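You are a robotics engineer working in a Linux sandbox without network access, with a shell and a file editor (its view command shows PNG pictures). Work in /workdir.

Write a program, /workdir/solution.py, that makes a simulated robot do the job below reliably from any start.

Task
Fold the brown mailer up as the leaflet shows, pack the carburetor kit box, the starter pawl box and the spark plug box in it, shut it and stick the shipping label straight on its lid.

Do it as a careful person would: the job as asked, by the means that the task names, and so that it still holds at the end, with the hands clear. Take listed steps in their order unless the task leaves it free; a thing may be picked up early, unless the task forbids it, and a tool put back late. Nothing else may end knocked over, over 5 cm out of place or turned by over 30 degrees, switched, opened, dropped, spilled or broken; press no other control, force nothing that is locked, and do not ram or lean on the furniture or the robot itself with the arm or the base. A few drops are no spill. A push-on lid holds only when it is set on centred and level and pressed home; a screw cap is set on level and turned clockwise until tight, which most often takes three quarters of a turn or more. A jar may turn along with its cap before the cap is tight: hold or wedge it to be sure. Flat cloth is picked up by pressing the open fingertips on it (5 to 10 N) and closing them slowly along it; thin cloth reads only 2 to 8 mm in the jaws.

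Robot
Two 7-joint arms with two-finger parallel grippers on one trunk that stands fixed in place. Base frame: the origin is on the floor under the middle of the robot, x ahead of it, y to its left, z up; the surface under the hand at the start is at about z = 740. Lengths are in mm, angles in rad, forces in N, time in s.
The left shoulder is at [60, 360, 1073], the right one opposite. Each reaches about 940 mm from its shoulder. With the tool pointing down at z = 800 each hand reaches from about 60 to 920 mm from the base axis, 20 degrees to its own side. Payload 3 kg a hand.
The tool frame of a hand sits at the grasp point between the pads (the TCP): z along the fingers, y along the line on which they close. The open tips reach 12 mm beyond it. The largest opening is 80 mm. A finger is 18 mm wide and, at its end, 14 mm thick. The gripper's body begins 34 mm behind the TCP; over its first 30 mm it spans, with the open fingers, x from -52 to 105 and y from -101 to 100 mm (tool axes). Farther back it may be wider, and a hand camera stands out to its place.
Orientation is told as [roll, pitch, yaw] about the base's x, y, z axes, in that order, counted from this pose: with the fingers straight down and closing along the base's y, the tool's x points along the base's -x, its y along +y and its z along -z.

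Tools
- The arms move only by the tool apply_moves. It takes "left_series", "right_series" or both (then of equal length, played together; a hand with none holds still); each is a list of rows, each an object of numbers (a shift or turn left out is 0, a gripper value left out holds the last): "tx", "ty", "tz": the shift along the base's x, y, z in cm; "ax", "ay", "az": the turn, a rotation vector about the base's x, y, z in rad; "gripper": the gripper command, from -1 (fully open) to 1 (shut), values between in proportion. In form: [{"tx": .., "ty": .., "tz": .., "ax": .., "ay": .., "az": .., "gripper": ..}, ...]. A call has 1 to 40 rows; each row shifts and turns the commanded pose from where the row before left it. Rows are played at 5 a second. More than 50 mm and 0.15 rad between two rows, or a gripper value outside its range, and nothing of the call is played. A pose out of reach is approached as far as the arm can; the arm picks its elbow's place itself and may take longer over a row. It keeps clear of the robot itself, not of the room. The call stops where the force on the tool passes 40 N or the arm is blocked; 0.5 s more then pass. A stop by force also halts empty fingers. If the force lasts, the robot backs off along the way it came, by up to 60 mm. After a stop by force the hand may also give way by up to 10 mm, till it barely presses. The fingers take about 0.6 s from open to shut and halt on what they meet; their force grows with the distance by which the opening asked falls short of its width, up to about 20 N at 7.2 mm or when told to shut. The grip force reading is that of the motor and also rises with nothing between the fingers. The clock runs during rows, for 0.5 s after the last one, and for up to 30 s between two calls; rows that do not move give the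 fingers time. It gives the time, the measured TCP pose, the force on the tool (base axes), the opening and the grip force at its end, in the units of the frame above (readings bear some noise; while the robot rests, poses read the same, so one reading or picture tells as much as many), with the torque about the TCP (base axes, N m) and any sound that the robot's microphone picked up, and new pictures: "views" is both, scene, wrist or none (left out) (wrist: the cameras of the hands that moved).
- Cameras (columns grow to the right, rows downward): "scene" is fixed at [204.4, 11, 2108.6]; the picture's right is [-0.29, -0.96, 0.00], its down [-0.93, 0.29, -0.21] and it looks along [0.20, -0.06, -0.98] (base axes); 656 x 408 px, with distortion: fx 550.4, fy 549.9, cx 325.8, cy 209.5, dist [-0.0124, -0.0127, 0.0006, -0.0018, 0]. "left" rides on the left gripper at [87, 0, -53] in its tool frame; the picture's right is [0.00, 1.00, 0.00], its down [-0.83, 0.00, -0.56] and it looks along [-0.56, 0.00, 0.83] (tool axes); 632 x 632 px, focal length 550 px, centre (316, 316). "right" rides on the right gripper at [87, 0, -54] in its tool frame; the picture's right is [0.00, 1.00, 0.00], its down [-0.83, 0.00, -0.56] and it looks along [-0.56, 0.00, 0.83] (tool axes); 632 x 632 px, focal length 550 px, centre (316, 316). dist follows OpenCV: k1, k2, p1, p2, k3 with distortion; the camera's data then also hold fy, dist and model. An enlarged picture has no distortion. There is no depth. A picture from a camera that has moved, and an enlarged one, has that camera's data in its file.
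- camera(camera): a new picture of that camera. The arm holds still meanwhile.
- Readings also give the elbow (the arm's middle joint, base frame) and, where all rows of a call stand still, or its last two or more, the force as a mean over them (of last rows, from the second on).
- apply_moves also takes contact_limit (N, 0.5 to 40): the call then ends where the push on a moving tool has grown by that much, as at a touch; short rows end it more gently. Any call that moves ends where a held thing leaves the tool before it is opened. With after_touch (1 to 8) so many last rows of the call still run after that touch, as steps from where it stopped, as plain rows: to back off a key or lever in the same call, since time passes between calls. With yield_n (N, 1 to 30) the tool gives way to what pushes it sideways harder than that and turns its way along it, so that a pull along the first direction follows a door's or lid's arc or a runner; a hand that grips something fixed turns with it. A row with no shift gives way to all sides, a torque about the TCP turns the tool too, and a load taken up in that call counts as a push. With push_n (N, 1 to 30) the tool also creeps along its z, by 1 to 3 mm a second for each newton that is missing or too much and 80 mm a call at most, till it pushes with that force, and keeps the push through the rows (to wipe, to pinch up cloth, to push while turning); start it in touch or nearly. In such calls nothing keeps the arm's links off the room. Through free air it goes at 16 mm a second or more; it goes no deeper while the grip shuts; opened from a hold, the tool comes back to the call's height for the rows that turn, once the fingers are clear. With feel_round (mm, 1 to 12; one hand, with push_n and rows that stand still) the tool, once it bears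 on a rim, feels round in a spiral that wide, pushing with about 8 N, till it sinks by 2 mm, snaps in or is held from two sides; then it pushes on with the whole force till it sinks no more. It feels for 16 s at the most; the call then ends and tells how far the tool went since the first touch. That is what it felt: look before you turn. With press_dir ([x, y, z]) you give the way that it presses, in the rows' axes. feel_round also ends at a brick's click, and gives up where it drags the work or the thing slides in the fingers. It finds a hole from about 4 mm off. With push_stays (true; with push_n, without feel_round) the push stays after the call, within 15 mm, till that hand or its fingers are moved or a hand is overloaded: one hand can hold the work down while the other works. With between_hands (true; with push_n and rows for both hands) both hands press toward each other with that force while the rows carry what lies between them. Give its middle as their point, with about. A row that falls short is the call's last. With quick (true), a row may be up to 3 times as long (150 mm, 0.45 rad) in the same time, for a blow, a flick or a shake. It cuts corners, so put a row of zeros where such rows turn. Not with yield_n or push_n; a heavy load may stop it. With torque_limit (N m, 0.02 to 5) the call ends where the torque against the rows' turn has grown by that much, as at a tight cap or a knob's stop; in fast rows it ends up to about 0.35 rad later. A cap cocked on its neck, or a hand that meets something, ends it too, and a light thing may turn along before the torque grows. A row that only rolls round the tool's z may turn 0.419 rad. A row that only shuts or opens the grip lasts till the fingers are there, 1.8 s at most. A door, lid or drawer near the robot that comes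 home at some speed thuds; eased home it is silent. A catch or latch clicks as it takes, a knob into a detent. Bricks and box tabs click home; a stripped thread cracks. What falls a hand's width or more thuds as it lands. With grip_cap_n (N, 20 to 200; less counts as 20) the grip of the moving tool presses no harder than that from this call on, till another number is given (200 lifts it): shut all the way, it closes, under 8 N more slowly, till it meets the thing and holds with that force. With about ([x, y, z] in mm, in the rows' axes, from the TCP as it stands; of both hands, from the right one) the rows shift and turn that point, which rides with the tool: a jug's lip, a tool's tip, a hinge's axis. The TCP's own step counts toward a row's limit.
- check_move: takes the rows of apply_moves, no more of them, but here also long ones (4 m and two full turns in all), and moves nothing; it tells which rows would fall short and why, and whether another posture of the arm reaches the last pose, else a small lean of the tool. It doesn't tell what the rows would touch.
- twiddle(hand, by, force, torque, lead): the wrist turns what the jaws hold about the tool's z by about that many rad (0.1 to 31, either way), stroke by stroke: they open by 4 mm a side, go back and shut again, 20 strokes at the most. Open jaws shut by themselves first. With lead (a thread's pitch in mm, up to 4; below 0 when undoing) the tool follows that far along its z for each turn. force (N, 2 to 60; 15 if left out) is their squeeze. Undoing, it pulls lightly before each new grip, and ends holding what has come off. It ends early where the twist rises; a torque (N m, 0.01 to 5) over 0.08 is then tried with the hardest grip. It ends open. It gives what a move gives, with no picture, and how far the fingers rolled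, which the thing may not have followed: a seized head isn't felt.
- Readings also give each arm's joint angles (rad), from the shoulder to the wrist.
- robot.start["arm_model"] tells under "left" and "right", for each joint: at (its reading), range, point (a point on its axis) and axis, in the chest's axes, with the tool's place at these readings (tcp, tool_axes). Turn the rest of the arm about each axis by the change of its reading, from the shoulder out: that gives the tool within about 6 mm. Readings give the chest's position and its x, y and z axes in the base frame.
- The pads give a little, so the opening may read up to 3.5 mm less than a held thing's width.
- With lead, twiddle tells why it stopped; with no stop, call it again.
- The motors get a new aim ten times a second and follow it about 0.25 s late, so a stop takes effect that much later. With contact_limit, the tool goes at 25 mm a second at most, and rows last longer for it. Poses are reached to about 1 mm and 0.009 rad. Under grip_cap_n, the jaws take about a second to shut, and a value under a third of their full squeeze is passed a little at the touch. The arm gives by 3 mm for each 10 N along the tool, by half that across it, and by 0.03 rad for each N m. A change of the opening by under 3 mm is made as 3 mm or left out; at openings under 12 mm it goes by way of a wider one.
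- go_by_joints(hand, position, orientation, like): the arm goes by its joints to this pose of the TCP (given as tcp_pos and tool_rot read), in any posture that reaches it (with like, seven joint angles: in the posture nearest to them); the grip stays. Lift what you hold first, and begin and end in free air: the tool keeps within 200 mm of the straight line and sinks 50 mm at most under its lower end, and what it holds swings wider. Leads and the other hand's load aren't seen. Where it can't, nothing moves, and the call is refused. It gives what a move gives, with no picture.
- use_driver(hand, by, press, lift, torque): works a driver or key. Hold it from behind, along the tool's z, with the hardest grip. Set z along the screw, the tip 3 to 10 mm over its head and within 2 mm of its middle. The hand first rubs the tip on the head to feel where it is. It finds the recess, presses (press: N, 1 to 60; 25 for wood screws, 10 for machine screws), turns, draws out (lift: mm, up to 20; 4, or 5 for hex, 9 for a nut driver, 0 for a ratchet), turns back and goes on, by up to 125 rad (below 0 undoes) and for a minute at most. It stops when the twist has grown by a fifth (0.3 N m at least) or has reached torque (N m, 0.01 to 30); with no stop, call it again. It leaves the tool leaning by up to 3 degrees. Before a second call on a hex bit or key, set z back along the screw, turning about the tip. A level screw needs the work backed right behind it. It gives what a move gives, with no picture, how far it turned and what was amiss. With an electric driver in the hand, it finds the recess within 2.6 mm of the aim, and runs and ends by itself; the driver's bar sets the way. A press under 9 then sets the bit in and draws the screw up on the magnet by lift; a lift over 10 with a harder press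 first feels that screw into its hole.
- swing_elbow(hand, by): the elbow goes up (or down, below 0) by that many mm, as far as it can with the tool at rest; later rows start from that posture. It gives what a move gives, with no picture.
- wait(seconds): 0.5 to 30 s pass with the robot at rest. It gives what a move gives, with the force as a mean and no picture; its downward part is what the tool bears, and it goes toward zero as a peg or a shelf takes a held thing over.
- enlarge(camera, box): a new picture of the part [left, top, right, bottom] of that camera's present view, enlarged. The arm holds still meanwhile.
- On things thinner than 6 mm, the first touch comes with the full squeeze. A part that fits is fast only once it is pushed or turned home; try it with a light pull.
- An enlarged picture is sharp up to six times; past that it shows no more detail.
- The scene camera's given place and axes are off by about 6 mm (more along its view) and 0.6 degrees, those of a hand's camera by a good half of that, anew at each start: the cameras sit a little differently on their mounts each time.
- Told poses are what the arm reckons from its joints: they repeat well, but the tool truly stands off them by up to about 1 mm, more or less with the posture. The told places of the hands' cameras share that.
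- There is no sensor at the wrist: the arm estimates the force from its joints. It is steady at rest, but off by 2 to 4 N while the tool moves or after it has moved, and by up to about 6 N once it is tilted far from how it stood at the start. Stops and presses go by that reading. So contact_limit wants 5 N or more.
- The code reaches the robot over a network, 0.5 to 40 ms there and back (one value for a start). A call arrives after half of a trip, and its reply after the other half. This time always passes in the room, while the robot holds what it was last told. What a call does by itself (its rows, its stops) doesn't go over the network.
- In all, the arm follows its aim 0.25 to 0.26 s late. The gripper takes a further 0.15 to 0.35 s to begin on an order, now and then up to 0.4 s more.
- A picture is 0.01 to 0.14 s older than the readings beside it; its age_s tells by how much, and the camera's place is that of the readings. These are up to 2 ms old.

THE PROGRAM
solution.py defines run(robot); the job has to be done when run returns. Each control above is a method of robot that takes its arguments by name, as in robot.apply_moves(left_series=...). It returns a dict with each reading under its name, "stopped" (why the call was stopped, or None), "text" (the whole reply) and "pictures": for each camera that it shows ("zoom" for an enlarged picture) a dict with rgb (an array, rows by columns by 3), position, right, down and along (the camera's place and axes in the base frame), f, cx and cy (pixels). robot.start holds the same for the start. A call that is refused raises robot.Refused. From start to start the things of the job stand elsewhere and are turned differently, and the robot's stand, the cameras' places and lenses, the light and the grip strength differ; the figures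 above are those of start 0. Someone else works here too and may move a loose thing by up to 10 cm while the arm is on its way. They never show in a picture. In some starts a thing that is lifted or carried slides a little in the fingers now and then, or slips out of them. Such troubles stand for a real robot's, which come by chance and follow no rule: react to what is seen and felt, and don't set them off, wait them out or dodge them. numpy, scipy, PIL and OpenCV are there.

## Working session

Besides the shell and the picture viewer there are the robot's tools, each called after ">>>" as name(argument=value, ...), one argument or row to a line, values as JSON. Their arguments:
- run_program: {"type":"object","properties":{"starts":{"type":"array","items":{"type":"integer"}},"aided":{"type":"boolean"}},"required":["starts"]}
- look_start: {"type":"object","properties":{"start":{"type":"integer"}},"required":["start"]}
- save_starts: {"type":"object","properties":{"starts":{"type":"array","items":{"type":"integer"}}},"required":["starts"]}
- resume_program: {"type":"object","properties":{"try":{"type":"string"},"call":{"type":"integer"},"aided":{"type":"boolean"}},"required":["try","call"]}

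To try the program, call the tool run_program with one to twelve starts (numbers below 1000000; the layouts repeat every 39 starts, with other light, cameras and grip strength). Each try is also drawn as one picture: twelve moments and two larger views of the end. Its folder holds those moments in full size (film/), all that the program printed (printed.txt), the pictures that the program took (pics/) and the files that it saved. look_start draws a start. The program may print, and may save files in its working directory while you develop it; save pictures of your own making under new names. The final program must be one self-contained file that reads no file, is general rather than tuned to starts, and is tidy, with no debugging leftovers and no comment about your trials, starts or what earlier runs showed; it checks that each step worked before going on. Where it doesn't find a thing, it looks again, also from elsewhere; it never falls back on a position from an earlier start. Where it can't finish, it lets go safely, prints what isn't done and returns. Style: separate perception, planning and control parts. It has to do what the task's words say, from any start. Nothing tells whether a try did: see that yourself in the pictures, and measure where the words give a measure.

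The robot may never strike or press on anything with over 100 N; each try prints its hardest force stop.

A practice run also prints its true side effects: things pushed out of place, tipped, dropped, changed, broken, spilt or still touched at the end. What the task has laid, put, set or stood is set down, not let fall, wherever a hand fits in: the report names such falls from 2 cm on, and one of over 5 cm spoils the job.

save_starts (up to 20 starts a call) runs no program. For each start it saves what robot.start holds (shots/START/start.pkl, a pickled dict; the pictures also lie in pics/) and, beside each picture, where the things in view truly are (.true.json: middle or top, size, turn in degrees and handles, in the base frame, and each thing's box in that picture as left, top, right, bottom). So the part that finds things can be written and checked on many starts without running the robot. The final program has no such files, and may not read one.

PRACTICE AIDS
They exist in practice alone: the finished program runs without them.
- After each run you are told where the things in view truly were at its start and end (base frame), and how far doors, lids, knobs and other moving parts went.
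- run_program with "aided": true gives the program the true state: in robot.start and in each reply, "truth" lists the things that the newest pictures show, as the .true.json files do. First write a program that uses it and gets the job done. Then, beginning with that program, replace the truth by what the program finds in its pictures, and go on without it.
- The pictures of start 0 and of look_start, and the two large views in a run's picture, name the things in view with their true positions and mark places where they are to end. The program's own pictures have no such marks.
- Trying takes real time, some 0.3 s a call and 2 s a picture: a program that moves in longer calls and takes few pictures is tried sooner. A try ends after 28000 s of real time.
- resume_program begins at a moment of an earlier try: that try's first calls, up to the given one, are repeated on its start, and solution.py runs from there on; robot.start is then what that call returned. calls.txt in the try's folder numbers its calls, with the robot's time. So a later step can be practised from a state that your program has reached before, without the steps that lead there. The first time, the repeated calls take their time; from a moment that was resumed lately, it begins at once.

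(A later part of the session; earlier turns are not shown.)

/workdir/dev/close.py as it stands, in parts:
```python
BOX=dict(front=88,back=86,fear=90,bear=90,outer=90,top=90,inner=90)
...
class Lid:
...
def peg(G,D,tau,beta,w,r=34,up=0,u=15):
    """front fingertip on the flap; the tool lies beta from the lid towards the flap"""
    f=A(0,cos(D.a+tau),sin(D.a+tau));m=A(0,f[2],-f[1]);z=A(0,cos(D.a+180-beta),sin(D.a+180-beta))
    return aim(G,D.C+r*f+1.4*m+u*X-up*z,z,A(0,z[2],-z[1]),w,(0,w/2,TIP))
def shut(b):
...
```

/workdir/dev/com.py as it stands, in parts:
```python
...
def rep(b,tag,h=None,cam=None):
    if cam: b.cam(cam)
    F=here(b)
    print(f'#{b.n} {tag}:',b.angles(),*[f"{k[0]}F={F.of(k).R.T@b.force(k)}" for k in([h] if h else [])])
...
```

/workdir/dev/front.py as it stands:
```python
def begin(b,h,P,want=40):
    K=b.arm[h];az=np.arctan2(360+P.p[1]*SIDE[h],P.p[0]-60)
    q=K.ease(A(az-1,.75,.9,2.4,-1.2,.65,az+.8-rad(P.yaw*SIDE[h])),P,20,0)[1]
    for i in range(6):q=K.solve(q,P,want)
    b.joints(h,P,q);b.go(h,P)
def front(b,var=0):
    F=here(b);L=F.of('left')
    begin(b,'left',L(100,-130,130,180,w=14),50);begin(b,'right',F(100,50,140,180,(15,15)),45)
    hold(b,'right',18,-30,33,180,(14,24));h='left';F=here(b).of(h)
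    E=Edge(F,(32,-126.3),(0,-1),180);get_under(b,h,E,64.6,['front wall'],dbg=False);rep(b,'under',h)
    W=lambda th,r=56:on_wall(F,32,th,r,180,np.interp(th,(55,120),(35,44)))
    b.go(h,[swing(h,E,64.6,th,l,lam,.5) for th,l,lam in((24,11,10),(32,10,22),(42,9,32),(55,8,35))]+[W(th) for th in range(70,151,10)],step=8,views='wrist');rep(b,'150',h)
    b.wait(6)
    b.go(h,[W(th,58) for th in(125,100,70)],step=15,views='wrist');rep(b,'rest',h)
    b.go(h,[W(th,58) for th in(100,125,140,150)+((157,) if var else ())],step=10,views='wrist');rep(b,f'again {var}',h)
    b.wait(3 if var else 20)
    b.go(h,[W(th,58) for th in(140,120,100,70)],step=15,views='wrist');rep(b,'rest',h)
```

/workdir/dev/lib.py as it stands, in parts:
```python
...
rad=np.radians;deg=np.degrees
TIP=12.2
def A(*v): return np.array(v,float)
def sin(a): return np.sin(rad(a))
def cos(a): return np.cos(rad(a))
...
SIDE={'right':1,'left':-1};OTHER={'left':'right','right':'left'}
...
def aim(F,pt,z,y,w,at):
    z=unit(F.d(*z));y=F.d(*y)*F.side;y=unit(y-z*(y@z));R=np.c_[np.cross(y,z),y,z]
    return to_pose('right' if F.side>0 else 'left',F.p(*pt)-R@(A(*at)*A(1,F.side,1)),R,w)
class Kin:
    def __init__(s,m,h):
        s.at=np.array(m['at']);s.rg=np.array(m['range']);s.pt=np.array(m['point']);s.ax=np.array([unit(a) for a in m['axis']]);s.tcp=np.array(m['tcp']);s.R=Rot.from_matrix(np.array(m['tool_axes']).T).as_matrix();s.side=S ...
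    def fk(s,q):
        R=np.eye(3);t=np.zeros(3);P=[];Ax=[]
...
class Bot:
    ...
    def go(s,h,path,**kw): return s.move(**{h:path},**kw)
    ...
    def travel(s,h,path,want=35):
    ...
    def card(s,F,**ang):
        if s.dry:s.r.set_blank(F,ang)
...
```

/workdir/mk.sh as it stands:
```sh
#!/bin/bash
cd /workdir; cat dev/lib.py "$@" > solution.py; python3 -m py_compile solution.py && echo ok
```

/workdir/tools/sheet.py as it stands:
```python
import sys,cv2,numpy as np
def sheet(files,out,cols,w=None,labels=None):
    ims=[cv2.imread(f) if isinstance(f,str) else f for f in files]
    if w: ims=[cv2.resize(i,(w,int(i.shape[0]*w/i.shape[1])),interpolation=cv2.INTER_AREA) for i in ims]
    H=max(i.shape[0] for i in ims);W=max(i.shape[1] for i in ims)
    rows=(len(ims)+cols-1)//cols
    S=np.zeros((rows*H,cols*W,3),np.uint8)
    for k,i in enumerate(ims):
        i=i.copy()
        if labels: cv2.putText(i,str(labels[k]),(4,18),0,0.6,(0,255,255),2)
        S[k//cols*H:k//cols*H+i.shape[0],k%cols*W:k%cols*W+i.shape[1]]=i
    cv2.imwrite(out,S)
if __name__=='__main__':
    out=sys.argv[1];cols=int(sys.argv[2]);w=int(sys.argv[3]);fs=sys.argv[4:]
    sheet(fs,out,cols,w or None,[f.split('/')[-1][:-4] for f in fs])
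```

```bash
cd /workdir; cat dev/side.py dev/close.py dev/job.py dev/label.py dev/geo.py dev/dry.py
```

```text
def via(b,h,P,z=275,want=35):
    up=lambda Q:Q+Z*max(0,740+z+TIP-Q.p[2])
    b.travel(h,[up(b.cmd[h]),up(P),P],want)
def on_side(F,phi,beta,l,lam,w):
    """the inner finger at the side strip whose outer wall stands at phi and whose inner wall is bent by beta"""
    e=lambda a:A(cos(a),sin(a));psi=phi+beta;edge=A(99,1.4)+65*e(phi)+6.5*e(phi+beta/2)+61.8*e(psi)
    if psi<90-lam: q,at=edge,(0,w/2+13.3,TIP-l)
    else: q,at=edge-l*e(psi)+1.4*e(psi-90),(0,w/2+13.3*(psi<180-lam),TIP)
    return F(q[0],0,q[1],0,(lam,0),w,at)
def ang(b,n,dflt): return dflt if b.dry else b.T[n]['now']
def raise_side(b,h,G):
    o=OTHER[h];F=G.of(h);b.travel(h,F(255,0,130,0,(20,0),36))
    E=lambda u,z:F(u,0,z,0,(20,0),36,(0,18+13.3,TIP-16))
    b.move(**{o:[pin(G,r,0) for r in(4,8,12,12,12,12)],h:[E(250,z) for z in(110,100,90,80)]+[E(242,65),E(224,65)]},step=10,turn=4)
    b.move(**{o:[pin(G,r,0) for r in(8,4,0)],h:[E(u,65) for u in(223,220,216)]},turn=2)
    b.go(h,[on_side(F,*k) for k in((35,15,16,20,36),(45,25,16,20,36))],step=8,views='wrist');rep(b,'raised',h)
def press_ear(b,o,G):
    th=ang(b,'back wall',68);C=lambda t,dz=0:G(96.5,61.7+60.3*cos(t)-33*sin(t)-2,1.4+60.3*sin(t)+33*cos(t)+dz,0,(0,-8),80,(0,46.6,TIP))
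    b.travel(o,[C(th,70)+G.d(0,-25,0),C(th,35)]);b.go(o,C(th,8),step=9);kw=dict(push_n=14,push_stays=True,press_dir=[0,0,-1])
    b.stay(o,7,**kw);d=b.cmd[o].p-C(th).p;b.go(o,[C(t)+d for t in np.linspace(th,92,8)[1:]]+[C(92)+d],views='both',**kw);rep(b,f'ear pressed {d}',o);b.show([o])
def roll_side(b,h,F):
    for ks in([(60,35,18,15,36),(75,45,20,10,36),(86,58,22,5,36),(88,72,22,0,46),(89,88,22,0,56)],[(89,100,22,0,54),(89,115,22,0,48),(89,135,22,0,38)],[(89,150,22,0,30),(89,162,22,0,20)]):
        b.go(h,[on_side(F,*k) for k in ks],step=7,views='wrist');rep(b,f'{ks[-1]}',h)
        if abs(b.force(h)[2])>20:raise Stop('jam')
    b.go(h,[F(95.8,0,30,0,w=14)]*2+[F(95.8,0,30,0,w=0)]*5,views='wrist');rep(b,f'w {b.last[h+"_grip_width"]}',h);b.show([h])
    b.go(h,[F(95.8,0,z,0,w=0) for z in(28,26,25)],views='wrist');rep(b,'down',h);b.show([h])
    b.go(h,[F(95.8,0,25,0,w=30)]*4,views='wrist');rep(b,'open',h)
    if ang(b,h+' inner wall',90)+ang(b,h+' wall top',90)<168:raise Stop('not locked')
    b.go(h,F(95.8,0,130,0,w=30),step=25)
def sides(b,G):
    st=dict(front=85,back=68,lid=-22,fear=90,bear=90);b.card(G,**st)
    raise_side(b,'right',G);F=G.of('right')
    b.go('right',[on_side(F,*k) for k in((60,30,18,18,36),(80,35,20,12,36),(60,25,18,18,36),(40,18,16,20,36),(32,12,16,20,36))],step=10)
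    unpinch(b,'left',G);press_ear(b,'left',here(b).of('left'));st.update(back=90);b.card(G,**st)
    F=here(b);b.go('right',on_side(F,45,25,16,20,36),step=8);roll_side(b,'right',F);st.update(outerR=90,topR=90,innerR=90,back=86);b.card(G,**st)
    lift(b,'left',70);b.travel('left',F.of('left')(255,0,150,0,(20,0),36));b.cam('scene');rep(b,'first side')
    G=pinch(b,'right');G=shift(b,'right',G,10,-60);b.card(G,**st);raise_side(b,'left',G);roll_side(b,'left',G.of('left'));unpinch(b,'right',G)
BOX=dict(front=88,back=86,fear=90,bear=90,outer=90,top=90,inner=90)
def pack(b):
    h='left';F=here(b);L=F.of(h);b.card(F,lid=-22,**BOX);b.travel('right',F(260,-40,170,60,w=30))
    for n,u in(('carburetor kit box',-42),('starter pawl box',11),('spark plug box',51)):
        t=b.T[n];yaw=(t['yaw']+150)%180-150;w=t['size'][1];z=t['size'][2]-9
        P=lambda dz,w:Pose(A(*t['centre'][:2],740+z+TIP+dz),yaw,A(0,0),w)
        b.travel(h,[b.cmd[h]+L.d(80,0,20),P(110,w+24)]);b.go(h,[P(25,w+24)],step=30);b.go(h,[P(0,w+24)],step=9);b.go(h,[P(0,w-7)]*4+[P(95,w-7)],step=25);print(n,b.last['left_grip_width'],b.force(h))
        Q=lambda z,w,u=u:L(u,4,z,0,(0,0),w)
        b.travel(h,[Q(105,w-7,170),Q(105,w-7)]);b.go(h,Q(42,w-7),step=22);b.go(h,Q(25.5,w-7),step=6);f=b.force(h);b.go(h,[Q(25.5,w+14)]*4+[Q(110,w+14)],step=25,views='wrist');rep(b,f'{f} {F.inv(A(*b.T[n]["centre"]))} {b.T[n]["yaw"]}')
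class Lid:
    def __init__(s,wall,a): s.H=A(0,61.7+64.8*cos(wall),1.4+64.8*sin(wall));s.a=a;s.S=A(0,cos(a),sin(a));s.N=A(0,-sin(a),cos(a));s.C=s.H+119*s.S
def flap_pinch(G,D,tau,r,w,u=50,out=15):
    f=A(0,cos(D.a+tau),sin(D.a+tau));n=A(0,-f[2],f[1])
    return aim(G,D.C+r*f+u*X,-f*cos(out)-X*sin(out),n,w,(0,0,TIP))
def on_wing(F,D,eps,up=0,w=30):
    e=np.clip(eps,0,90);dirs=lambda a:(cos(a)*X+sin(a)*D.N,sin(a)*X-cos(a)*D.N);al,m=dirs(eps);ae,me=dirs(e)
    lam=np.interp(eps,(0,90,150),(18,28,52));z=-cos(lam)*D.S-sin(lam)*ae
    return aim(F,D.H+87.5*X+72*D.S+np.interp(eps,(90,130),(41,46))*al+1.4*m-up*z,z,-me,w,(np.interp(eps,(85,100),(0,-9)),-w/2,TIP))
def lid_of(b): w=ang(b,'back wall',86);return Lid(w,w+ang(b,'lid',-22))
def wing(b,h,tau):
    o=OTHER[h];F=here(b).of(h);G=F.of(o);D=lid_of(b);P=lambda r,w:flap_pinch(G,D,tau,r,w)
    b.travel(o,[P(100,50)+G.d(90,-30,0),P(85,50)],40);b.travel(h,[on_wing(F,D,-18,90)+F.d(40,-20,0),on_wing(F,D,-18,60)],50)
    b.move(**{o:P(30,50),h:on_wing(F,D,-18)},step=15);b.go(o,[P(30,20)]*2+[P(30,0)]*5,views='scene');rep(b,f'flap pinched {b.last[o+"_grip_width"]}',o)
    for es in((0,15,30,45,60,75,90),(105,120,135,150)):
        b.go(h,[on_wing(F,D,e) for e in es],step=9,views='both');rep(b,f'{h} wing {es[-1]}',h)
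    b.wait(5);b.go(h,[on_wing(F,D,e) for e in(130,110,90,75)]+[on_wing(F,D,75,70)],step=14,views='both');rep(b,'free',h);return G,D
def hold_rim(b,h,F,n=18):
    P=lambda z:F(95.5,-5,z,90,(22,0),60,(-9,0,TIP))
    b.travel(h,[P(200)+F.d(60,-30,0),P(110)+F.d(20,-10,0)],40);b.go(h,P(80),step=9);b.stay(h,10,push_n=n,push_stays=True,press_dir=[0,0,-1]);print('rim',b.force(h),F.inv(b.pose(h).p-P(0).p+F.o))
def peg(G,D,tau,beta,w,r=34,up=0,u=15):
    """front fingertip on the flap; the tool lies beta from the lid towards the flap"""
    f=A(0,cos(D.a+tau),sin(D.a+tau));m=A(0,f[2],-f[1]);z=A(0,cos(D.a+180-beta),sin(D.a+180-beta))
    return aim(G,D.C+r*f+1.4*m+u*X-up*z,z,A(0,z[2],-z[1]),w,(0,w/2,TIP))
def shut(b):
    F=here(b);b.card(F,lid=-22,**BOX);tau=ang(b,'tuck flap',0)
    G,D=wing(b,'left',tau);b.card(F,lid=-22,wingL=90,**BOX);b.go('right',[flap_pinch(G,D,tau,30,40)]*4+[flap_pinch(G,D,tau,90,40),flap_pinch(G,D,tau,100,40)+G.d(120,-30,0)],step=25,views='both');rep(b,'let go')
    tau=ang(b,'tuck flap',0);G,D=wing(b,'right',tau);b.card(F,lid=-22,wing=90,**BOX);hold_rim(b,'right',here(b));h='left';wall=ang(b,'back wall',86);b.card(F,lid=-35,wing=90,**BOX)
    path=[(np.interp(t,(0,50),(D.a,47)),t) for t in range(10,111,10)]
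    b.go(h,[flap_pinch(G,Lid(wall,a),t,30,0) for a,t in path],views='both');rep(b,'flap turned',h);b.wait(4)
    b.go(h,[flap_pinch(G,Lid(wall,a),t,30,0) for a,t in((49,100),(52,85),(56,68))]);D=Lid(wall,56)
    b.go(h,[flap_pinch(G,D,68,30,36)]*4+[flap_pinch(G,D,68,85,36)],step=20,views='both');rep(b,'flap free',h)
    G=here(b).of(h);a=wall+ang(b,'lid',-30);tau=ang(b,'tuck flap',65);D=Lid(wall,a);b.card(F,lid=a-wall,wing=90,tuck=tau,**BOX)
    b.travel(h,[peg(G,D,tau,50,70,up=70),peg(G,D,tau,50,70,up=25)],40);b.card(F,lid=90,wing=90,tuck=90,**BOX)
    b.go(h,[peg(G,Lid(wall,a+k),t,be,w) for k,t,be,w in((0,tau,50,70),(5,85,47,62),(12,100,42,54),(20,112,38,46))],step=8,views='both');rep(b,'pegged',h)
    for As in((100,110,120),(130,140,150),(155,160)):
        b.go(h,[peg(G,Lid(wall,x),112,36,43) for x in As],step=9,views='both');rep(b,f'lid {As[-1]}',h)
    P=lambda v,z,lv,w=56:G(15,v,z,90,(0,lv),w,(0,-w/2,TIP));q=G.inv(b.cmd[h].p+b.cmd[h].R@A(0,21.5,TIP));print('back tip',q)
    b.go(h,[P(q[1]-3,q[2]-3,-24),P(-28,80,-10),P(-32,72,0)],step=4,views='both');rep(b,'down',h)
    b.go(h,P(-32,65,0),step=2,views='both');rep(b,'home',h);b.show([h])
    b.go(h,P(-32,130,0),step=20);lift(b,'right',80);b.wait(2);rep(b,'shut',None,'scene')
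def job(b):
    G=Fr((428,73),-91).of('left')
    if b.dry:
        b.r.log=1;P=pin(G,0,0);Q=G.of('right')(128,-25,145);begin(b,'right',Q+A(0,-200,0));b.go('right',Q);begin(b,'left',P);b.r.shown=0;print('DRY go')
    sides(b,G);pack(b);shut(b)
def nip(F,v,z,w,lam,u=0):
    """the lower pad's tip at v, z"""
    return F(u,v,z,90,(0,-lam),w,(0,w/2,TIP))
def job(b):
    t=b.T['shipping label'];L=Fr(t['centre'],t['yaw'],1,815);h='right'
    lam={689:55,601:45,652:35}.get(round(t['centre'][0]),45);N=lambda v,z,w:nip(L,v,z,w,lam);K=b.arm[h]
    def tell(tag):
        t=b.T['shipping label'];print(tag,L.inv(A(*t['centre'])),t['yaw'],t['tilt'],t['foot_top_z'],b.force(h),b.last['right_grip_width'])
    m,q=K.best(N(-40,0,0));H=N(-60,90,0);m2,q=K.ease(q,H,20,0);print('POSTURE',lam,m,m2,q)
    tv,tz=-50+14*sin(lam),-14*cos(lam)-3;w=(4-tz)/sin(lam)
    b.joints(h,H,q);S=N(tv-22,tz,w)
    b.go(h,[S+Z*30,S],step=20);b.go(h,N(tv,tz,w),step=6,views='wrist')
    b.go(h,[N(tv,tz+9,w),N(tv,tz+14,w/2),N(tv+2,tz+18,0)]+[N(tv+2,tz+18,0)]*3,step=5,views='wrist');tell('shut')
    b.go(h,[N(-30,30,0),N(-15,70,0),N(-5,130,0)],step=12,views='wrist');tell('up')
    if b.dry:return
    c=b.r.start['pictures']['scene']
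    def look(tag):
        p=project(c,L.p(0,20,30));b.zoom('scene',[p[0]-55,p[1]-45,p[0]+55,p[1]+45]);tell(tag)
    look('hang')
    for v,z in((20,75),(10,50),(-8,14)):
        b.go(h,N(v,z,0),step=8,views='wrist');tell(f'{v} {z}')
    b.go(h,[N(-8,14,0).grip(16)]*4+[N(-40,16,16),N(-70,40,16)],step=7,views='wrist');look('end')
"""offline geometry: hands, blank, clearance, drawing"""
import numpy as np,cv2,itertools
from scipy.spatial import ConvexHull
from lib import *
def box(x,y,z): return np.array(list(itertools.product(x,y,z)),float)
def cyl(r,z,c=(0,0)): a=np.linspace(0,2*np.pi,12,endpoint=False);return np.array([[c[0]+r*np.cos(t),c[1]+r*np.sin(t),q] for t in a for q in z])
def hand(w):
    H={}
    for s,n in((1,'f+'),(-1,'f-')):
        H[n]=box((-9,9),(s*w/2,s*(w/2+13.3)),(-5,12.2))
        H[n+'u']=np.r_[box((-9,9),(s*(w/2+2),s*(w/2+14)),(-5,)),box((-10.5,10.5),(s*(w/2+2),s*(w/2+26)),(-22,-34))]
    H['body']=box((-20,20),(-102,102),(-108,-34))
    H['cam']=box((72,108),(-20,20),(-83,-50))
    H['stalk']=np.r_[box((20,30),(-10,10),(-100,-84)),box((72,),(-10,10),(-83,-62))]
    H['blk']=box((-52,-20),(-17,17),(-84,-46))
    H['l7']=cyl(46,(-108,-260))
    return H
def place(H,p,R): return {k:v@R.T+p for k,v in H.items()}
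T=1.4
def mirror(P,s): return [(s*u,v) for u,v in P]
def panels():
    """name: (parent, hinge point (u,v), axis (u,v), outline)"""
    P={'base':(None,(0,0),(1,0),[(-98,-61.5),(98,-61.5),(98,61.5),(-98,61.5)]),
       'front':('base',(0,-61.7),(-1,0),[(-95.3,-126.3),(95.3,-126.3),(95.3,-62),(-95.3,-62)]),
       'back':('base',(0,61.7),(1,0),[(-95.3,62),(95.3,62),(95.3,126.5),(-95.3,126.5)]),
       'lid':('back',(0,126.5),(1,0),[(-87.5,126.5),(87.5,126.5),(87.5,245.5),(-87.5,245.5)]),
       'tuck':('lid',(0,245.5),(1,0),[(-82.3,245.5),(82.3,245.5),(82.3,284),(76.4,298),(62.3,304),(-62.3,304),(-76.4,298),(-82.3,284)])}
    for s,n in((1,'R'),(-1,'L')):
        ax=(0,-s)
        ear=[(95.3,64.5),(152,64.5),(152,108),(128,122),(95.3,124)]
        P['fear'+n]=('front',(s*95.3,0),ax,[(s*u,-v) for u,v in ear])
        P['bear'+n]=('back',(s*95.3,0),ax,mirror(ear,s))
        P['outer'+n]=('base',(s*99,0),ax,mirror([(99,-62.8),(164,-62.8),(164,62.8),(99,62.8)],s))
        P['top'+n]=('outer'+n,(s*164,0),ax,mirror([(164,-60),(170.5,-60),(170.5,60),(164,60)],s))
        P['inner'+n]=('top'+n,(s*170.5,0),ax,mirror([(170.5,-58.5),(232.3,-55.7),(235,-44),(235,44),(232.3,55.7),(170.5,58.5)],s))
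        P['wing'+n]=('lid',(s*87.5,0),ax,mirror([(87.5,129.5),(101,133),(115,142),(127,155),(142.3,180),(142.3,219),(87.5,239)],s))
    return P
PAN=panels()
def frames(ang):
    Fm={}
    for n,(par,h,ax,_) in PAN.items():
        if par is None: Fm[n]=(np.eye(3),np.zeros(3));continue
        a=ang.get(n,ang.get(n[:-1],0));Rp,tp=Fm[par];R=rot((*ax,0),a);h=A(*h,T)
        Fm[n]=(Rp@R,Rp@(h-R@h)+tp)
    return Fm
def blank(ang):
    Fm=frames(ang)
    return {n:np.array([(u,v,z) for u,v in PAN[n][3] for z in(0,2*T)])@Fm[n][0].T+Fm[n][1] for n in PAN}
_c={}
def edges(V):
    h=ConvexHull(V);E=set()
    for i,s in enumerate(h.simplices):
        for j,nb in enumerate(h.neighbors[i]):
            if abs(h.equations[i,:3]@h.equations[nb,:3])<.9999: E.add(tuple(sorted(np.delete(s,j))))
    return h.equations,list(E)
def dist(Va,Vb):
    """separating-axis lower bound of the distance (negative: depth)"""
    (qa,ea),(qb,eb)=edges(Va),edges(Vb)
    da=np.array([Va[i]-Va[j] for i,j in ea]);db=np.array([Vb[i]-Vb[j] for i,j in eb])
    C=np.cross(da[:,None],db[None]).reshape(-1,3);n=np.linalg.norm(C,axis=1);C=C[n>1e-6]/n[n>1e-6,None]
    N=np.r_[qa[:,:3],qb[:,:3],C];a=Va@N.T;b=Vb@N.T
    return np.maximum(a.min(0)-b.max(0),b.min(0)-a.max(0)).max()
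def near(Sa,Sb,lim=10):
    out=[]
    for a,Va in Sa.items():
        for b,Vb in Sb.items():
            if np.maximum(Va.min(0)-Vb.max(0),Vb.min(0)-Va.max(0)).max()>lim: continue
            d=dist(Va,Vb)
            if d<lim: out.append((round(float(d),1),a,b))
    return sorted(out)
def low(S): k=min(S,key=lambda k:S[k][:,2].min());return round(float(S[k][:,2].min()),1),k
def draw(sets,az=30,el=30,s=1.1,size=(520,440),c=(0,40,60)):
    """sets: [(dict of hulls, bgr)], view from azimuth az (0: from -v), elevation el"""
    e=A(np.sin(rad(az))*np.cos(rad(el)),-np.cos(rad(az))*np.cos(rad(el)),np.sin(rad(el)));r=A(np.cos(rad(az)),np.sin(rad(az)),0);u=np.cross(e,r)
    W,Hh=size;img=np.full((Hh,W,3),255,np.uint8);zb=np.full((Hh,W),-1e9);gx,gy=np.meshgrid(np.arange(W),np.arange(Hh))
    for S,col in sets:
        for V in S.values():
            h=ConvexHull(V);Q=np.c_[W/2+s*(V-c)@r,Hh/2-s*(V-c)@u,(V-c)@e]
            for t,q in zip(h.simplices,h.equations):
                if q[:3]@e<=1e-3: continue
                m=np.zeros((Hh,W),np.uint8);cv2.fillConvexPoly(m,np.round(Q[t,:2]*16).astype(np.int32),1,8,4)
                k=np.linalg.lstsq(np.c_[Q[t,:2],np.ones(3)],Q[t,2],rcond=None)[0];z=np.clip(k[0]*gx+k[1]*gy+k[2],Q[t,2].min(),Q[t,2].max());m=(m>0)&(z>zb)
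                zb[m]=z[m];img[m]=np.array(col)*(.6+.4*q[:3]@unit(A(.3,-.5,.8)))
    g=np.maximum(abs(cv2.Sobel(zb.clip(-500),-1,1,0)),abs(cv2.Sobel(zb.clip(-500),-1,0,1)));img[g>40]//=2
    return img
CARD=(110,170,220);LC=(240,180,160);RC=(170,240,170)
G=Fr((0,0),0,z0=0);GL=G.of('left')
def at(P): return place(hand(P.w or 0),P.p,P.R)
"""kinematic dry run of solution-style code: python3 dev/dry.py start [state.pkl]"""
import sys,pickle,json,copy
sys.path.insert(0,'/workdir/dev')
from geo import *
CH=A(0,0,1073)
class Arm:
    def __init__(s,m,q):
        s.at=np.array(m['at']);s.rg=np.array(m['range']);s.pt=np.array(m['point'])+CH;s.ax=np.array(m['axis']);s.ax/=np.linalg.norm(s.ax,axis=1)[:,None]
        s.tcp=np.array(m['tcp'])+CH;s.R=Rot.from_matrix(np.array(m['tool_axes']).T).as_matrix();s.q=np.array(q,float);s.home=s.q.copy()
    def fk(s,q):
        R=np.eye(3);t=np.zeros(3);P=[];Ax=[]
        for i in range(7):
            P.append(R@s.pt[i]+t);Ax.append(R@s.ax[i]);Q=Rot.from_rotvec(s.ax[i]*(q[i]-s.at[i])).as_matrix()
            t=t+R@(s.pt[i]-Q@s.pt[i]);R=R@Q
        return R@s.tcp+t,R@s.R,np.array(P),np.array(Ax)
    def ik(s,p,R):
        for it in range(30):
            c,C,P,Ax=s.fk(s.q);e=np.r_[(p-c)/300,Rot.from_matrix(R@C.T).as_rotvec()]
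            if np.linalg.norm(e)<1e-3:break
            J=np.r_[np.cross(Ax,c-P).T/300,Ax.T];dq=J.T@np.linalg.solve(J@J.T+1e-4*np.eye(6),e)
            s.q=np.clip(s.q+dq/max(1,abs(dq).max()/.2),s.rg[:,0],s.rg[:,1])
        return np.linalg.norm(e)
    def links(s,side):
        c,C,P,Ax=s.fk(s.q);a=Ax[5]*side
        return [(P[3],P[3]*.45+P[4]*.55,62),(P[3]*.45+P[4]*.55+a*45,P[4]+a*70,45),(P[4],P[4]+a*60,52),(P[4],c-C[:,2]*215,50),(c-C[:,2]*155,c-C[:,2]*245,48)]
def seg(a,b,c,d):
    t=np.linspace(0,1,12)[:,None];return np.linalg.norm((a+(b-a)*t)[:,None]-(c+(d-c)*t)[None],axis=2).min()
class Fake:
    class Refused(Exception):pass
    def __init__(s,n,state=None):
        st=pickle.load(open(f'/workdir/shots/{n}/start.pkl','rb'));s.model=st['arm_model']
        st['truth']=json.load(open(f'/workdir/shots/{n}/pics/000_scene.true.json'))
        if isinstance(st['truth'],dict):st['truth']=st['truth']['things']
        if state: st.update(state)
        st['text']='';st['stopped']=None
        s.start=st;s.s=dict(st);s.n=0
        s.arm={h:Arm(s.model[h],st[h+'_joint angles']) for h in SIDE}
        s.P={h:(np.array(st[h+'_tcp_pos']),Rot.from_euler('xyz',st[h+'_tool_rot']).as_matrix()@R0) for h in SIDE};s.obst={};s.log=[]
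        for t in json.load(open(f'/workdir/shots/{n}/pics/000_scene.true.json'))['things']:
            R=rot(Z,t.get('yaw',0))
            if t['name']=='shipping label': s.obst['feeder']=box((-60,60),(-50,92),(-75,0))@R.T+t['centre']
            elif t['name'].endswith(' box'): s.obst[t['name']]=box(*[(-a/2,a/2) for a in t['size']])@R.T+t['centre']
    def apply_moves(s,left_series=None,right_series=None,**kw):
        s.n+=1;S={h:r for h,r in(('left',left_series),('right',right_series)) if r};worst={}
        def note(k,v,i,lim):
            if v<lim and (k not in worst or v<worst[k][0]):worst[k]=(round(float(v),2),i)
        for i in range(len(next(iter(S.values())))):
            for h,rows in S.items():
                r=rows[i];d=A(*[r.get(k,0) for k in('tx','ty','tz')])*10;a=A(*[r.get(k,0) for k in('ax','ay','az')])
                assert np.linalg.norm(d)<=50 and np.linalg.norm(a)<=.15,(d,a)
                s.P[h]=(s.P[h][0]+d,Rot.from_rotvec(a).as_matrix()@s.P[h][1])
                if 'gripper' in r:s.s[h+'_grip_width']=round(40*(1-r['gripper']),1)
                note(h+' reach',-s.arm[h].ik(*s.P[h]),i,-.004)
                m=np.minimum(s.arm[h].q-s.arm[h].rg[:,0],s.arm[h].rg[:,1]-s.arm[h].q);note(f'{h} j{m.argmin()+1}',m.min(),i,.15)
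            H={h:place(hand(s.s[h+'_grip_width']),*s.P[h]) for h in SIDE};K={h:s.arm[h].links(SIDE[h]) for h in SIDE}
            for d,a,b in near(H['left'],H['right'],28)[:1]:note('hands '+a+'/'+b,d,i,28)
            d_,i_,j_=min((seg(a,b,c,d)-r-q,i_,j_) for i_,(a,b,r) in enumerate(K['left']) for j_,(c,d,q) in enumerate(K['right']));note(f'arms{i_}{j_}',d_,i,25)
            for h in SIDE:
                V=np.r_[H[h]['body'],H[h]['cam'],H[h]['blk']];note(h+' hand/arm',min(seg(a,b,v,v)-r for a,b,r in K[OTHER[h]] for v in V),i,45)
            for h in S:
                z,k=low({k:v for k,v in H[h].items() if k[0]!='f'});note(f'{h} {k} table',z-740,i,8)
                note(h+' arm table',min(min(a[2],b[2])-r for a,b,r in K[h])-740,i,25)
                for d,a,b in near({k:v for k,v in H[h].items() if k[0]!='f'},getattr(s,'card',{}),5)[:1]:note(f'{h} {a}/{b}',d,i,5)
                for d,a,b in near(H[h],s.obst,8)[:1]:note(f'{h} {a}/{b}',d,i,8)
        s.shown=getattr(s,'shown',0)+bool(worst)
        if worst and s.shown<=12:print(f'   DRY call {s.n}:',worst,*([s.arm[h].q for h in SIDE] if '-q' in sys.argv else []))
        for h in SIDE:
            s.s[h+'_tcp_pos']=s.P[h][0].tolist();s.s[h+'_tool_rot']=Rot.from_matrix(s.P[h][1]@R0).as_euler('xyz').tolist();s.s[h+'_joint angles']=s.arm[h].q.tolist();s.s[h+'_elbow']=s.arm[h].fk(s.arm[h].q)[2][3].tolist()
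        return dict(s.s)
    def go_by_joints(s,hand,position,orientation,like):
        from scipy.optimize import least_squares
        a=s.arm[hand];p=np.array(position);R=Rot.from_euler('xyz',orientation).as_matrix()@R0
        def f(q):
            c,C,_,_=a.fk(q);return np.r_[(c-p)/100,Rot.from_matrix(R@C.T).as_rotvec(),(q-like)*.01]
        q0=a.q;a.q=least_squares(f,like).x;dv=[a.fk(q0+(a.q-q0)*t)[0]-(s.P[hand][0]*(1-t)+p*t) for t in np.linspace(0,1,9)];False and print(f'   jump {s.n+1} {hand} dq {abs(a.q-q0).max():.2f} off {np.abs(dv).max(0)} sink {np.min(dv,0)[2]:.0f}',a.q);a.home=a.q.copy();s.P[hand]=(p,R);return s.apply_moves(**{hand+'_series':[{}]})
    def set_blank(s,F,ang):
        s.card={k:v@rot(Z,F.yaw).T+F.o for k,v in blank(ang).items()}
        s.s['truth']=[t for t in s.s['truth'] if not t['name'].startswith('brown mailer')]+[dict(name='brown mailer',centre=F.o.tolist(),yaw=F.yaw)]
    def enlarge(s,camera,box): s.n+=1;return dict(s.s)
    def camera(s,camera): s.n+=1;return dict(s.s)
    def wait(s,seconds): s.n+=1;return dict(s.s)
if __name__=='__main__':
    import builtins,io
    g={'__name__':'sol'};exec(open('/workdir/solution.py').read(),g)
    quiet='-v' not in sys.argv
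    if quiet:g['print']=lambda *a,**k:None
    st=pickle.load(open(sys.argv[2],'rb')) if len(sys.argv)>2 and sys.argv[2][0]!='-' else None
    f=Fake(int(sys.argv[1]),st);g['run'](f);print('dry done',f.n,'calls',{h:f.arm[h].q.round(2).tolist() for h in SIDE})
```

```bash
cd /workdir; sed -i 's/s.shown<=12/s.shown<=int(__import__("os").environ.get("NW",12))/' dev/dry.py; ./mk.sh dev/com.py dev/front.py dev/ears.py dev/side.py dev/close.py dev/job.py; NW=100 python3 dev/dry.py 24 runs/047_start24/last.pkl -v | cut -c1-230 | grep -v ' box' | tail -60; ls runs | tail -20
```

```text
ok
#45 t=155.9 L p=[439.7 108.8 777.2] e=[0. 0. 0.] F=[ 1.9 -1.3  0.4] w=0.0 q=[-0.3  0.5  0.7  2.4 -0.9  0.4  1.2]  
#46 open:  | [438.0, 13.0, 740.0] -91 tNone lF=[-1.3  1.9  0.4]
#48 unpinched:  | [438.0, 13.0, 740.0] -91 tNone rF=[-1.  -0.1 -0.4]
   DRY call 62: {'left body/topR': (3.9, 2)}
   DRY call 63: {'left body/topR': (3.9, 0)}
#63 [ 1.9 -1.3  0.4] [-326.1  174.3    8. ] 94.0:  | [438.0, 13.0, 740.0] -91 tNone
   DRY call 74: {'left body/topL': (3.9, 2)}
   DRY call 75: {'left body/topL': (3.9, 0)}
#75 [ 1.9 -1.3  0.4] [-311.1  287.6    8. ] 43.0:  | [438.0, 13.0, 740.0] -91 tNone
   DRY call 85: {'left body/topL': (3.9, 2)}
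   DRY call 86: {'left body/topL': (3.9, 0)}
#86 [ 1.9 -1.3  0.4] [-342.1    4.    11. ] -173.0:  | [438.0, 13.0, 740.0] -91 tNone
#95 flap pinched 0.0:  | [438.0, 13.0, 740.0] -91 tNone rF=[-1.  -0.1 -0.4]
   DRY call 96: {'hands body/body': (16.0, 14)}
#96 left wing 90:  | [438.0, 13.0, 740.0] -91 tNone lF=[-1.3  1.9  0.4]
   DRY call 97: {'hands body/body': (18.5, 0)}
#97 left wing 150:  | [438.0, 13.0, 740.0] -91 tNone lF=[-1.3  1.9  0.4]
   DRY call 99: {'hands body/body': (16.0, 5)}
#99 free:  | [438.0, 13.0, 740.0] -91 tNone lF=[-1.3  1.9  0.4]
#100 let go:  | [438.0, 13.0, 740.0] -91 tNone
#109 flap pinched 0.0:  | [438.0, 13.0, 740.0] -91 tNone lF=[-1.3  1.9  0.4]
   DRY call 110: {'hands body/body': (16.0, 14)}
#110 right wing 90:  | [438.0, 13.0, 740.0] -91 tNone rF=[-1.  -0.1 -0.4]
   DRY call 111: {'hands body/body': (18.5, 0)}
#111 right wing 150:  | [438.0, 13.0, 740.0] -91 tNone rF=[-1.  -0.1 -0.4]
   DRY call 113: {'hands body/body': (16.0, 5)}
#113 free:  | [438.0, 13.0, 740.0] -91 tNone rF=[-1.  -0.1 -0.4]
   POSTURE right 40 [ 2.1 -0.7 -1.9  2.6 -1.1  0.4 -0.4]
rim [-0.1  1.  -0.4] [ 0.  0. 80.]
   DRY call 121: {'left body/wingL': (2.3, 16)}
#121 flap turned:  | [438.0, 13.0, 740.0] -91 tNone lF=[-1.3  1.9  0.4]
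#124 flap free:  | [438.0, 13.0, 740.0] -91 tNone lF=[-1.3  1.9  0.4]
   DRY call 129: {'left reach': (-0.03, 0)}
   DRY call 130: {'left reach': (-0.63, 0), 'left j2': (0.0, 0)}
   DRY call 131: {'left reach': (-2.86, 0), 'left j7': (0.0, 0)}
   DRY call 132: {'left reach': (-4.76, 0), 'left j4': (0.0, 0)}
   DRY call 133: {'left reach': (-4.76, 0), 'left j4': (0.0, 0)}
   DRY call 134: {'left reach': (-0.72, 0), 'left j5': (0.0, 0)}
   DRY call 135: {'left reach': (-2.9, 0), 'left j6': (0.03, 0)}
   DRY call 136: {'left reach': (-2.36, 0), 'left j5': (0.0, 0)}
   DRY call 137: {'left reach': (-4.87, 0), 'left j4': (0.0, 0)}
   DRY call 138: {'left reach': (-0.39, 0), 'left j2': (0.0, 0)}
   DRY call 139: {'left reach': (-0.52, 0), 'left j2': (0.0, 0)}
   DRY call 140: {'left reach': (-0.5, 0), 'left j2': (0.0, 0)}
   POSTURE left -104 [ 0.6  1.7 -1.8  0.6  2.9  3.  -0.1]
   DRY call 141: {'left reach': (-0.46, 0), 'left j2': (0.0, 0)}
#141 pegged:  | [438.0, 13.0, 740.0] -91 tNone lF=[-1.3  1.9  0.4]
   DRY call 142: {'left j2': (0.0, 0)}
#142 lid 120:  | [438.0, 13.0, 740.0] -91 tNone lF=[-1.3  1.9  0.4]
   DRY call 143: {'left j2': (0.0, 0)}
#143 lid 150:  | [438.0, 13.0, 740.0] -91 tNone lF=[-1.3  1.9  0.4]
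   DRY call 144: {'left j2': (0.0, 0)}
#144 lid 160:  | [438.0, 13.0, 740.0] -91 tNone lF=[-1.3  1.9  0.4]
back tip [ 15.  -10.2  96.8]
   DRY call 145: {'left j2': (0.03, 0)}
#145 down:  | [438.0, 13.0, 740.0] -91 tNone lF=[-1.3  1.9  0.4]
#146 home:  | [438.0, 13.0, 740.0] -91 tNone lF=[-1.3  1.9  0.4]
#146 t=155.9 L p=[378.3  29.  817.2] e=[0. 0. 0.] F=[ 1.9 -1.3  0.4] w=56.0 q=[ 2.3  1.5 -1.4  2.4  1.6  1.4 -1.7]  
#150 shut:  | [438.0, 13.0, 740.0] -91 tNone
dry done 150 calls {'right': [2.03, -0.75, -1.67, 2.61, -0.92, 0.48, -0.44], 'left': [2.34, 1.45, -1.59, 2.41, 1.48, 1.49, -1.66]}
042_start24
043_start24
044_start24
045_start24
046_start24
047_start24
048_start24
049_start24
050_start24
051_start24
052_start13
052_start2
052_start20
053_start13
053_start14
053_start17
053_start27
053_start32
053_start33
053_start4
```

```bash
cd /workdir; python3 - <<'E'
import re
s=open('dev/lib.py').read()
s=s.replace("s.side=SIDE[h]\n    def fk","s.side=SIDE[h];s.rg[1,0]=0\n    def fk")
open('dev/lib.py','w').write(s)
s=open('dev/close.py').read()
a=s.index("def peg(");b=s.index("def shut(")
s=s[:a]+'''def peg(G,D,tau,slack=0,r=34,up=0,u=15):
    """front fingertip on the flap, back fingertip on the lid"""
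    beta=np.interp(D.a,(55,90,120,160),(0,18,33,38));g=180-tau-beta
    f=A(0,cos(D.a+tau),sin(D.a+tau));m=A(0,f[2],-f[1]);z=A(0,cos(D.a+180-beta),sin(D.a+180-beta));w=r*sin(g)+max(0,r*cos(g))*np.tan(rad(beta))+3.4+slack
    return aim(G,D.C+r*f+1.4*m+u*X-(up+max(0,-13.3*np.tan(rad(90-g))))*z,z,A(0,z[2],-z[1]),w,(0,w/2,TIP))
'''+s[b:]
a=s.index("    b.travel(h,[peg(");b=s.index("    P=lambda v,z,lv")
s=s[:a]+'''    b.travel(h,[peg(G,Lid(wall,110),tau,25,up=60),peg(G,D,tau,25,up=45),peg(G,D,tau,25,up=20)],40);b.card(F,lid=90,wing=90,tuck=90,**BOX)
    b.go(h,[peg(G,Lid(wall,a+k),t,sl) for k,t,sl in((0,tau,25),(4,85,16),(10,100,8),(18,112,2))],step=8,views='both');rep(b,'pegged',h)
    for As in((100,110,120),(130,140,150),(155,160)):
        b.go(h,[peg(G,Lid(wall,x),112) for x in As],step=9,views='both');rep(b,f'lid {As[-1]}',h)
'''+s[b:]
open('dev/close.py','w').write(s)
E
./mk.sh dev/com.py dev/front.py dev/ears.py dev/side.py dev/close.py dev/job.py; NW=100 python3 dev/dry.py 24 runs/047_start24/last.pkl -v | cut -c1-230 | grep -v ' box' | grep -E 'DRY|POST|dry|rror' | tail -40
```

```text
ok
DRY go
   DRY call 21: {'hands body/body': (20.9, 4)}
   DRY call 22: {'hands body/body': (24.5, 0)}
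   DRY call 62: {'left body/topR': (3.9, 2)}
   DRY call 63: {'left body/topR': (3.9, 0)}
   DRY call 74: {'left body/topL': (3.9, 2)}
   DRY call 75: {'left body/topL': (3.9, 0)}
   DRY call 85: {'left body/topL': (3.9, 2)}
   DRY call 86: {'left body/topL': (3.9, 0)}
   DRY call 96: {'hands body/body': (16.0, 14)}
   DRY call 97: {'hands body/body': (18.5, 0)}
   DRY call 99: {'hands body/body': (16.0, 5)}
   DRY call 110: {'hands body/body': (16.0, 14)}
   DRY call 111: {'hands body/body': (18.5, 0)}
   DRY call 113: {'hands body/body': (16.0, 5)}
   POSTURE right 1 [ 0.4  0.1  0.2  2.6  1.   0.3 -1.9]
   DRY call 120: {'left body/wingL': (2.3, 16)}
   DRY call 131: {'arms41': (15.96, 4), 'arms31': (18.2, 6), 'arms32': (21.59, 7)}
   DRY call 133: {'arms32': (20.92, 6), 'arms31': (15.34, 8)}
   DRY call 134: {'arms31': (15.63, 0), 'arms41': (15.9, 1)}
   DRY call 135: {'arms31': (14.18, 1), 'arms41': (15.95, 2)}
   DRY call 136: {'arms41': (18.56, 0), 'arms31': (22.69, 1)}
dry done 138 calls {'right': [0.42, -0.02, 0.19, 2.62, 0.82, 0.43, -1.68], 'left': [-0.46, 0.26, 1.21, 2.52, -0.46, 0.58, -0.45]}
```

```bash
cd /workdir; sed -i 's/on_wing(F,D,-18,60)\],50)/on_wing(F,D,-18,60)],62)/' dev/close.py; sed -i "s/^def hold_rim(b,h,F,n=18):/def hold_rim(b,h,F,n=18):\n    print('POST',b.q(h),b.arm[h].swivel(b.q(h)))/" dev/close.py
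./mk.sh dev/com.py dev/front.py dev/ears.py dev/side.py dev/close.py dev/job.py; NW=100 python3 dev/dry.py 24 runs/047_start24/last.pkl -v | cut -c1-230 | grep -v ' box' | grep -E 'DRY|POST|dry|rror' | tail -12
```

```text
ok
   DRY call 75: {'left body/topL': (3.9, 0)}
   DRY call 85: {'left body/topL': (3.9, 2)}
   DRY call 86: {'left body/topL': (3.9, 0)}
   DRY call 96: {'hands body/body': (16.0, 14)}
   DRY call 97: {'hands body/body': (18.5, 0)}
   DRY call 99: {'hands body/body': (16.0, 5)}
   DRY call 109: {'hands body/body': (16.0, 14)}
   DRY call 110: {'hands body/body': (18.5, 0)}
   DRY call 112: {'hands body/body': (16.0, 5)}
POST [-1.   0.4  1.5  2.3 -0.4  0.8  0.6] 22.7026345170785
   DRY call 119: {'left body/wingL': (2.3, 16)}
dry done 137 calls {'right': [-1.11, 0.75, 1.47, 2.61, -0.92, 0.48, -0.44], 'left': [-0.46, 0.26, 1.21, 2.52, -0.46, 0.58, -0.45]}
```

>>> resume_program(
  try="051_start24",
  call=136,
  aided=true,
)

```text
start 24: the program ran to its end; ended at 379 s after 19 calls; force stops 0; side effects: po box left back ear is still touched; po box right side is still touched; po box right inner is still touched; picture: runs/054_start24/film.png
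truly, at the start (base frame, mm): brown mailer middle [501.0, -9.0, 741.0], turned -89.0 degrees; carburetor kit box middle [618.0, 336.0, 748.0], turned 94.0 degrees; brown mailer inside top [505.0, -9.0, 743.0], turned -89.0 degrees; starter pawl box middle [731.0, 319.0, 748.0], turned 43.0 degrees; spark plug box middle [448.0, 355.0, 751.0], turned -173.0 degrees; shipping label middle [490.0, -388.0, 815.0], turned -67.0 degrees; brown mailer right outer wall middle [504.0, -140.0, 741.0], turned to 0.0 degrees (shut 90.0, open 0.0); brown mailer right back ear middle [596.0, -130.0, 741.0], turned to 0.0 degrees (shut 90.0, open 0.0); brown mailer right wall top middle [505.0, -176.0, 741.0], turned to 0.0 degrees (shut 90.0, open 0.0); brown mailer left inner wall middle [496.0, 193.0, 741.0], turned to 0.0 degrees (shut 90.0, open 0.0); brown mailer right inner wall middle [505.0, -211.0, 741.0], turned to 0.0 degrees (shut 90.0, open 0.0); brown mailer back wall middle [595.0, -7.0, 741.0], turned to -0.0 degrees (shut 90.0, open 0.0); brown mailer left wall top middle [497.0, 158.0, 741.0], turned to 0.0 degrees (shut 90.0, open 0.0); brown mailer right lid wing middle [691.0, -116.0, 741.0], turned to 0.0 degrees (shut 90.0, open 0.0); brown mailer front wall middle [407.0, -11.0, 741.0], turned to 0.0 degrees (shut 90.0, open 0.0); brown mailer left outer wall middle [498.0, 122.0, 741.0], turned to 0.0 degrees (shut 90.0, open 0.0)
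truly, at the end (base frame, mm): brown mailer middle [430.0, 75.0, 742.0], turned -90.0 degrees; carburetor kit box middle [618.0, 336.0, 748.0], turned 94.0 degrees; starter pawl box middle [731.0, 319.0, 748.0], turned 43.0 degrees; shipping label middle [490.0, -388.0, 815.0], turned -67.0 degrees; brown mailer right inner wall middle [429.0, -13.0, 777.0], turned to 102.4 degrees (shut 90.0, open 0.0); brown mailer right outer wall middle [429.0, -23.0, 774.0], turned to 89.7 degrees (shut 90.0, open 0.0); brown mailer right wall top middle [429.0, -20.0, 808.0], turned to 71.3 degrees (shut 90.0, open 0.0); brown mailer right front ear middle [392.0, -20.0, 775.0], turned to 89.5 degrees (shut 90.0, open 0.0); brown mailer left back ear middle [464.0, 169.0, 772.0], turned to 90.6 degrees (shut 90.0, open 0.0); brown mailer left outer wall middle [430.0, 206.0, 742.0], turned to 0.5 degrees (shut 90.0, open 0.0); brown mailer left wall top middle [431.0, 242.0, 742.0], turned to 0.5 degrees (shut 90.0, open 0.0); brown mailer left lid wing middle [512.0, 186.0, 863.0], turned to 0.0 degrees (shut 90.0, open 0.0); brown mailer left front ear middle [393.0, 171.0, 775.0], turned to 89.3 degrees (shut 90.0, open 0.0); brown mailer left inner wall middle [431.0, 277.0, 743.0], turned to 0.2 degrees (shut 90.0, open 0.0); brown mailer back wall middle [490.0, 75.0, 774.0], turned to 91.2 degrees (shut 90.0, open 0.0); brown mailer front wall middle [365.0, 75.0, 774.0], turned to 85.0 degrees (shut 90.0, open 0.0)
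truly, parts that move: brown mailer right outer wall turns from 90 (shut) to 0 (open) degrees: 0 at the start, 0 to 90.4 on the way, 89.7 at the end; brown mailer right back ear turns from 90 (shut) to 0 (open) degrees: 0 at the start, 0 to 90.2 on the way, 89.6 at the end; brown mailer right wall top turns from 90 (shut) to 0 (open) degrees: 0 at the start, -0.1 to 73.6 on the way, 71.3 at the end; brown mailer left inner wall turns from 90 (shut) to 0 (open) degrees: 0 at the start, 0 to 0.2 on the way, 0.2 at the end; brown mailer right inner wall turns from 90 (shut) to 0 (open) degrees: 0 at the start, 0 to 102.4 on the way, 102.4 at the end; brown mailer back wall turns from 90 (shut) to 0 (open) degrees: -0 at the start, -0 to 91.2 on the way, 91.2 at the end; brown mailer left wall top turns from 90 (shut) to 0 (open) degrees: 0 at the start, -0.1 to 0.5 on the way, 0.5 at the end; brown mailer right lid wing turns from 90 (shut) to 0 (open) degrees: 0 at the start, 0 to 0 on the way, 0 at the end
#5 raised: Lbe=87 Lfe=89 Louter=1 Ltop=0 Rbe=89 Rfe=89 Rinner=10 Router=47 Rtop=11 front=85 | [429.0, 74.0, 742.0] -90.0 t0 rF=[ 2.5 -0.  -0.7]
#7 unpinched: Lbe=87 Lfe=89 Louter=1 Ltop=0 Rbe=89 Rfe=89 Rinner=1 Router=39 Rtop=1 front=85 | [429.0, 74.0, 741.0] -90.0 t0 lF=[-0.4  1.5  2.3]
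   POSTURE left 39 [ 2.  -0.7 -1.8  2.6 -1.3  0.7  1.2]
#14 ear pressed [-0.6 -0.5 -2.1]: Lbe=88 Lfe=89 Louter=1 Ltop=0 Rbe=89 Rfe=89 Rinner=1 Router=39 Rtop=1 | [431.0, 75.0, 741.0] -91.0 t0 lF=[-0.7  3.1 13.2]
#14 t=368.1 L p=[454.  216.4 811.7] e=[0. 0. 0.] F=[ 3.1 -0.8 13.2] w=79.7 q=[ 2.1 -0.7 -1.9  2.6 -1.5  0.7  1.4] 
#16 (89, 88, 22, 0, 56): Lbe=89 Lfe=89 Louter=1 Ltop=0 Rbe=90 Rfe=89 Rinner=14 Router=88 Rtop=69 | [431.0, 75.0, 741.0] -91.0 t0 rF=[-1.8 -1.   3.8]
#17 (89, 135, 22, 0, 38): Lbe=89 Lfe=89 Louter=1 Ltop=0 Rbe=90 Rfe=90 Rinner=59 Router=89 Rtop=73 | [430.0, 75.0, 741.0] -91.0 t0 rF=[-0.8 -0.7  3.4]
#18 (89, 162, 22, 0, 20): Lbe=90 Lfe=89 Louter=1 Ltop=0 Rbe=90 Rfe=90 Rinner=90 Router=90 Rtop=74 | [430.0, 76.0, 741.0] -91.0 t0 rF=[-3.1 -0.9  3.3]
#19 t=378.9 R p=[428.6 -18.8 783.2] e=[-0.7  2.   1. ] F=[ 0.4  2.1 -0.1] w=13.4 q=[-0.1  0.6  0.7  2.3 -0.9  0.5  1.4] STOP stopped in row 2 (right hand): the held thing left the tool; the commanded pose is now the measured one
ENDED stopped in row 2 (right hand): the held thing left the tool; the commanded pose is now the measured one
```

```bash
cd /workdir; ls runs/054_start24/pics | tail -12; tail -8 runs/054_start24/calls.txt | cut -c1-200; python3 tools/sheet.py v/a.png 3 420 $(ls runs/054_start24/pics/*right.png | tail -5) $(ls runs/054_start24/pics/*left.png | tail -1)
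```

```text
190_left.json
190_left.png
190_scene.json
190_scene.png
192_right.json
192_right.png
193_right.json
193_right.png
194_right.json
194_right.png
195_right.json
195_right.png
148 364.0 s apply_moves
149 365.9 s apply_moves
150 368.1 s apply_moves
151 369.8 s apply_moves
152 374.4 s apply_moves
153 376.3 s apply_moves
154 377.5 s apply_moves
155 378.9 s apply_moves
```

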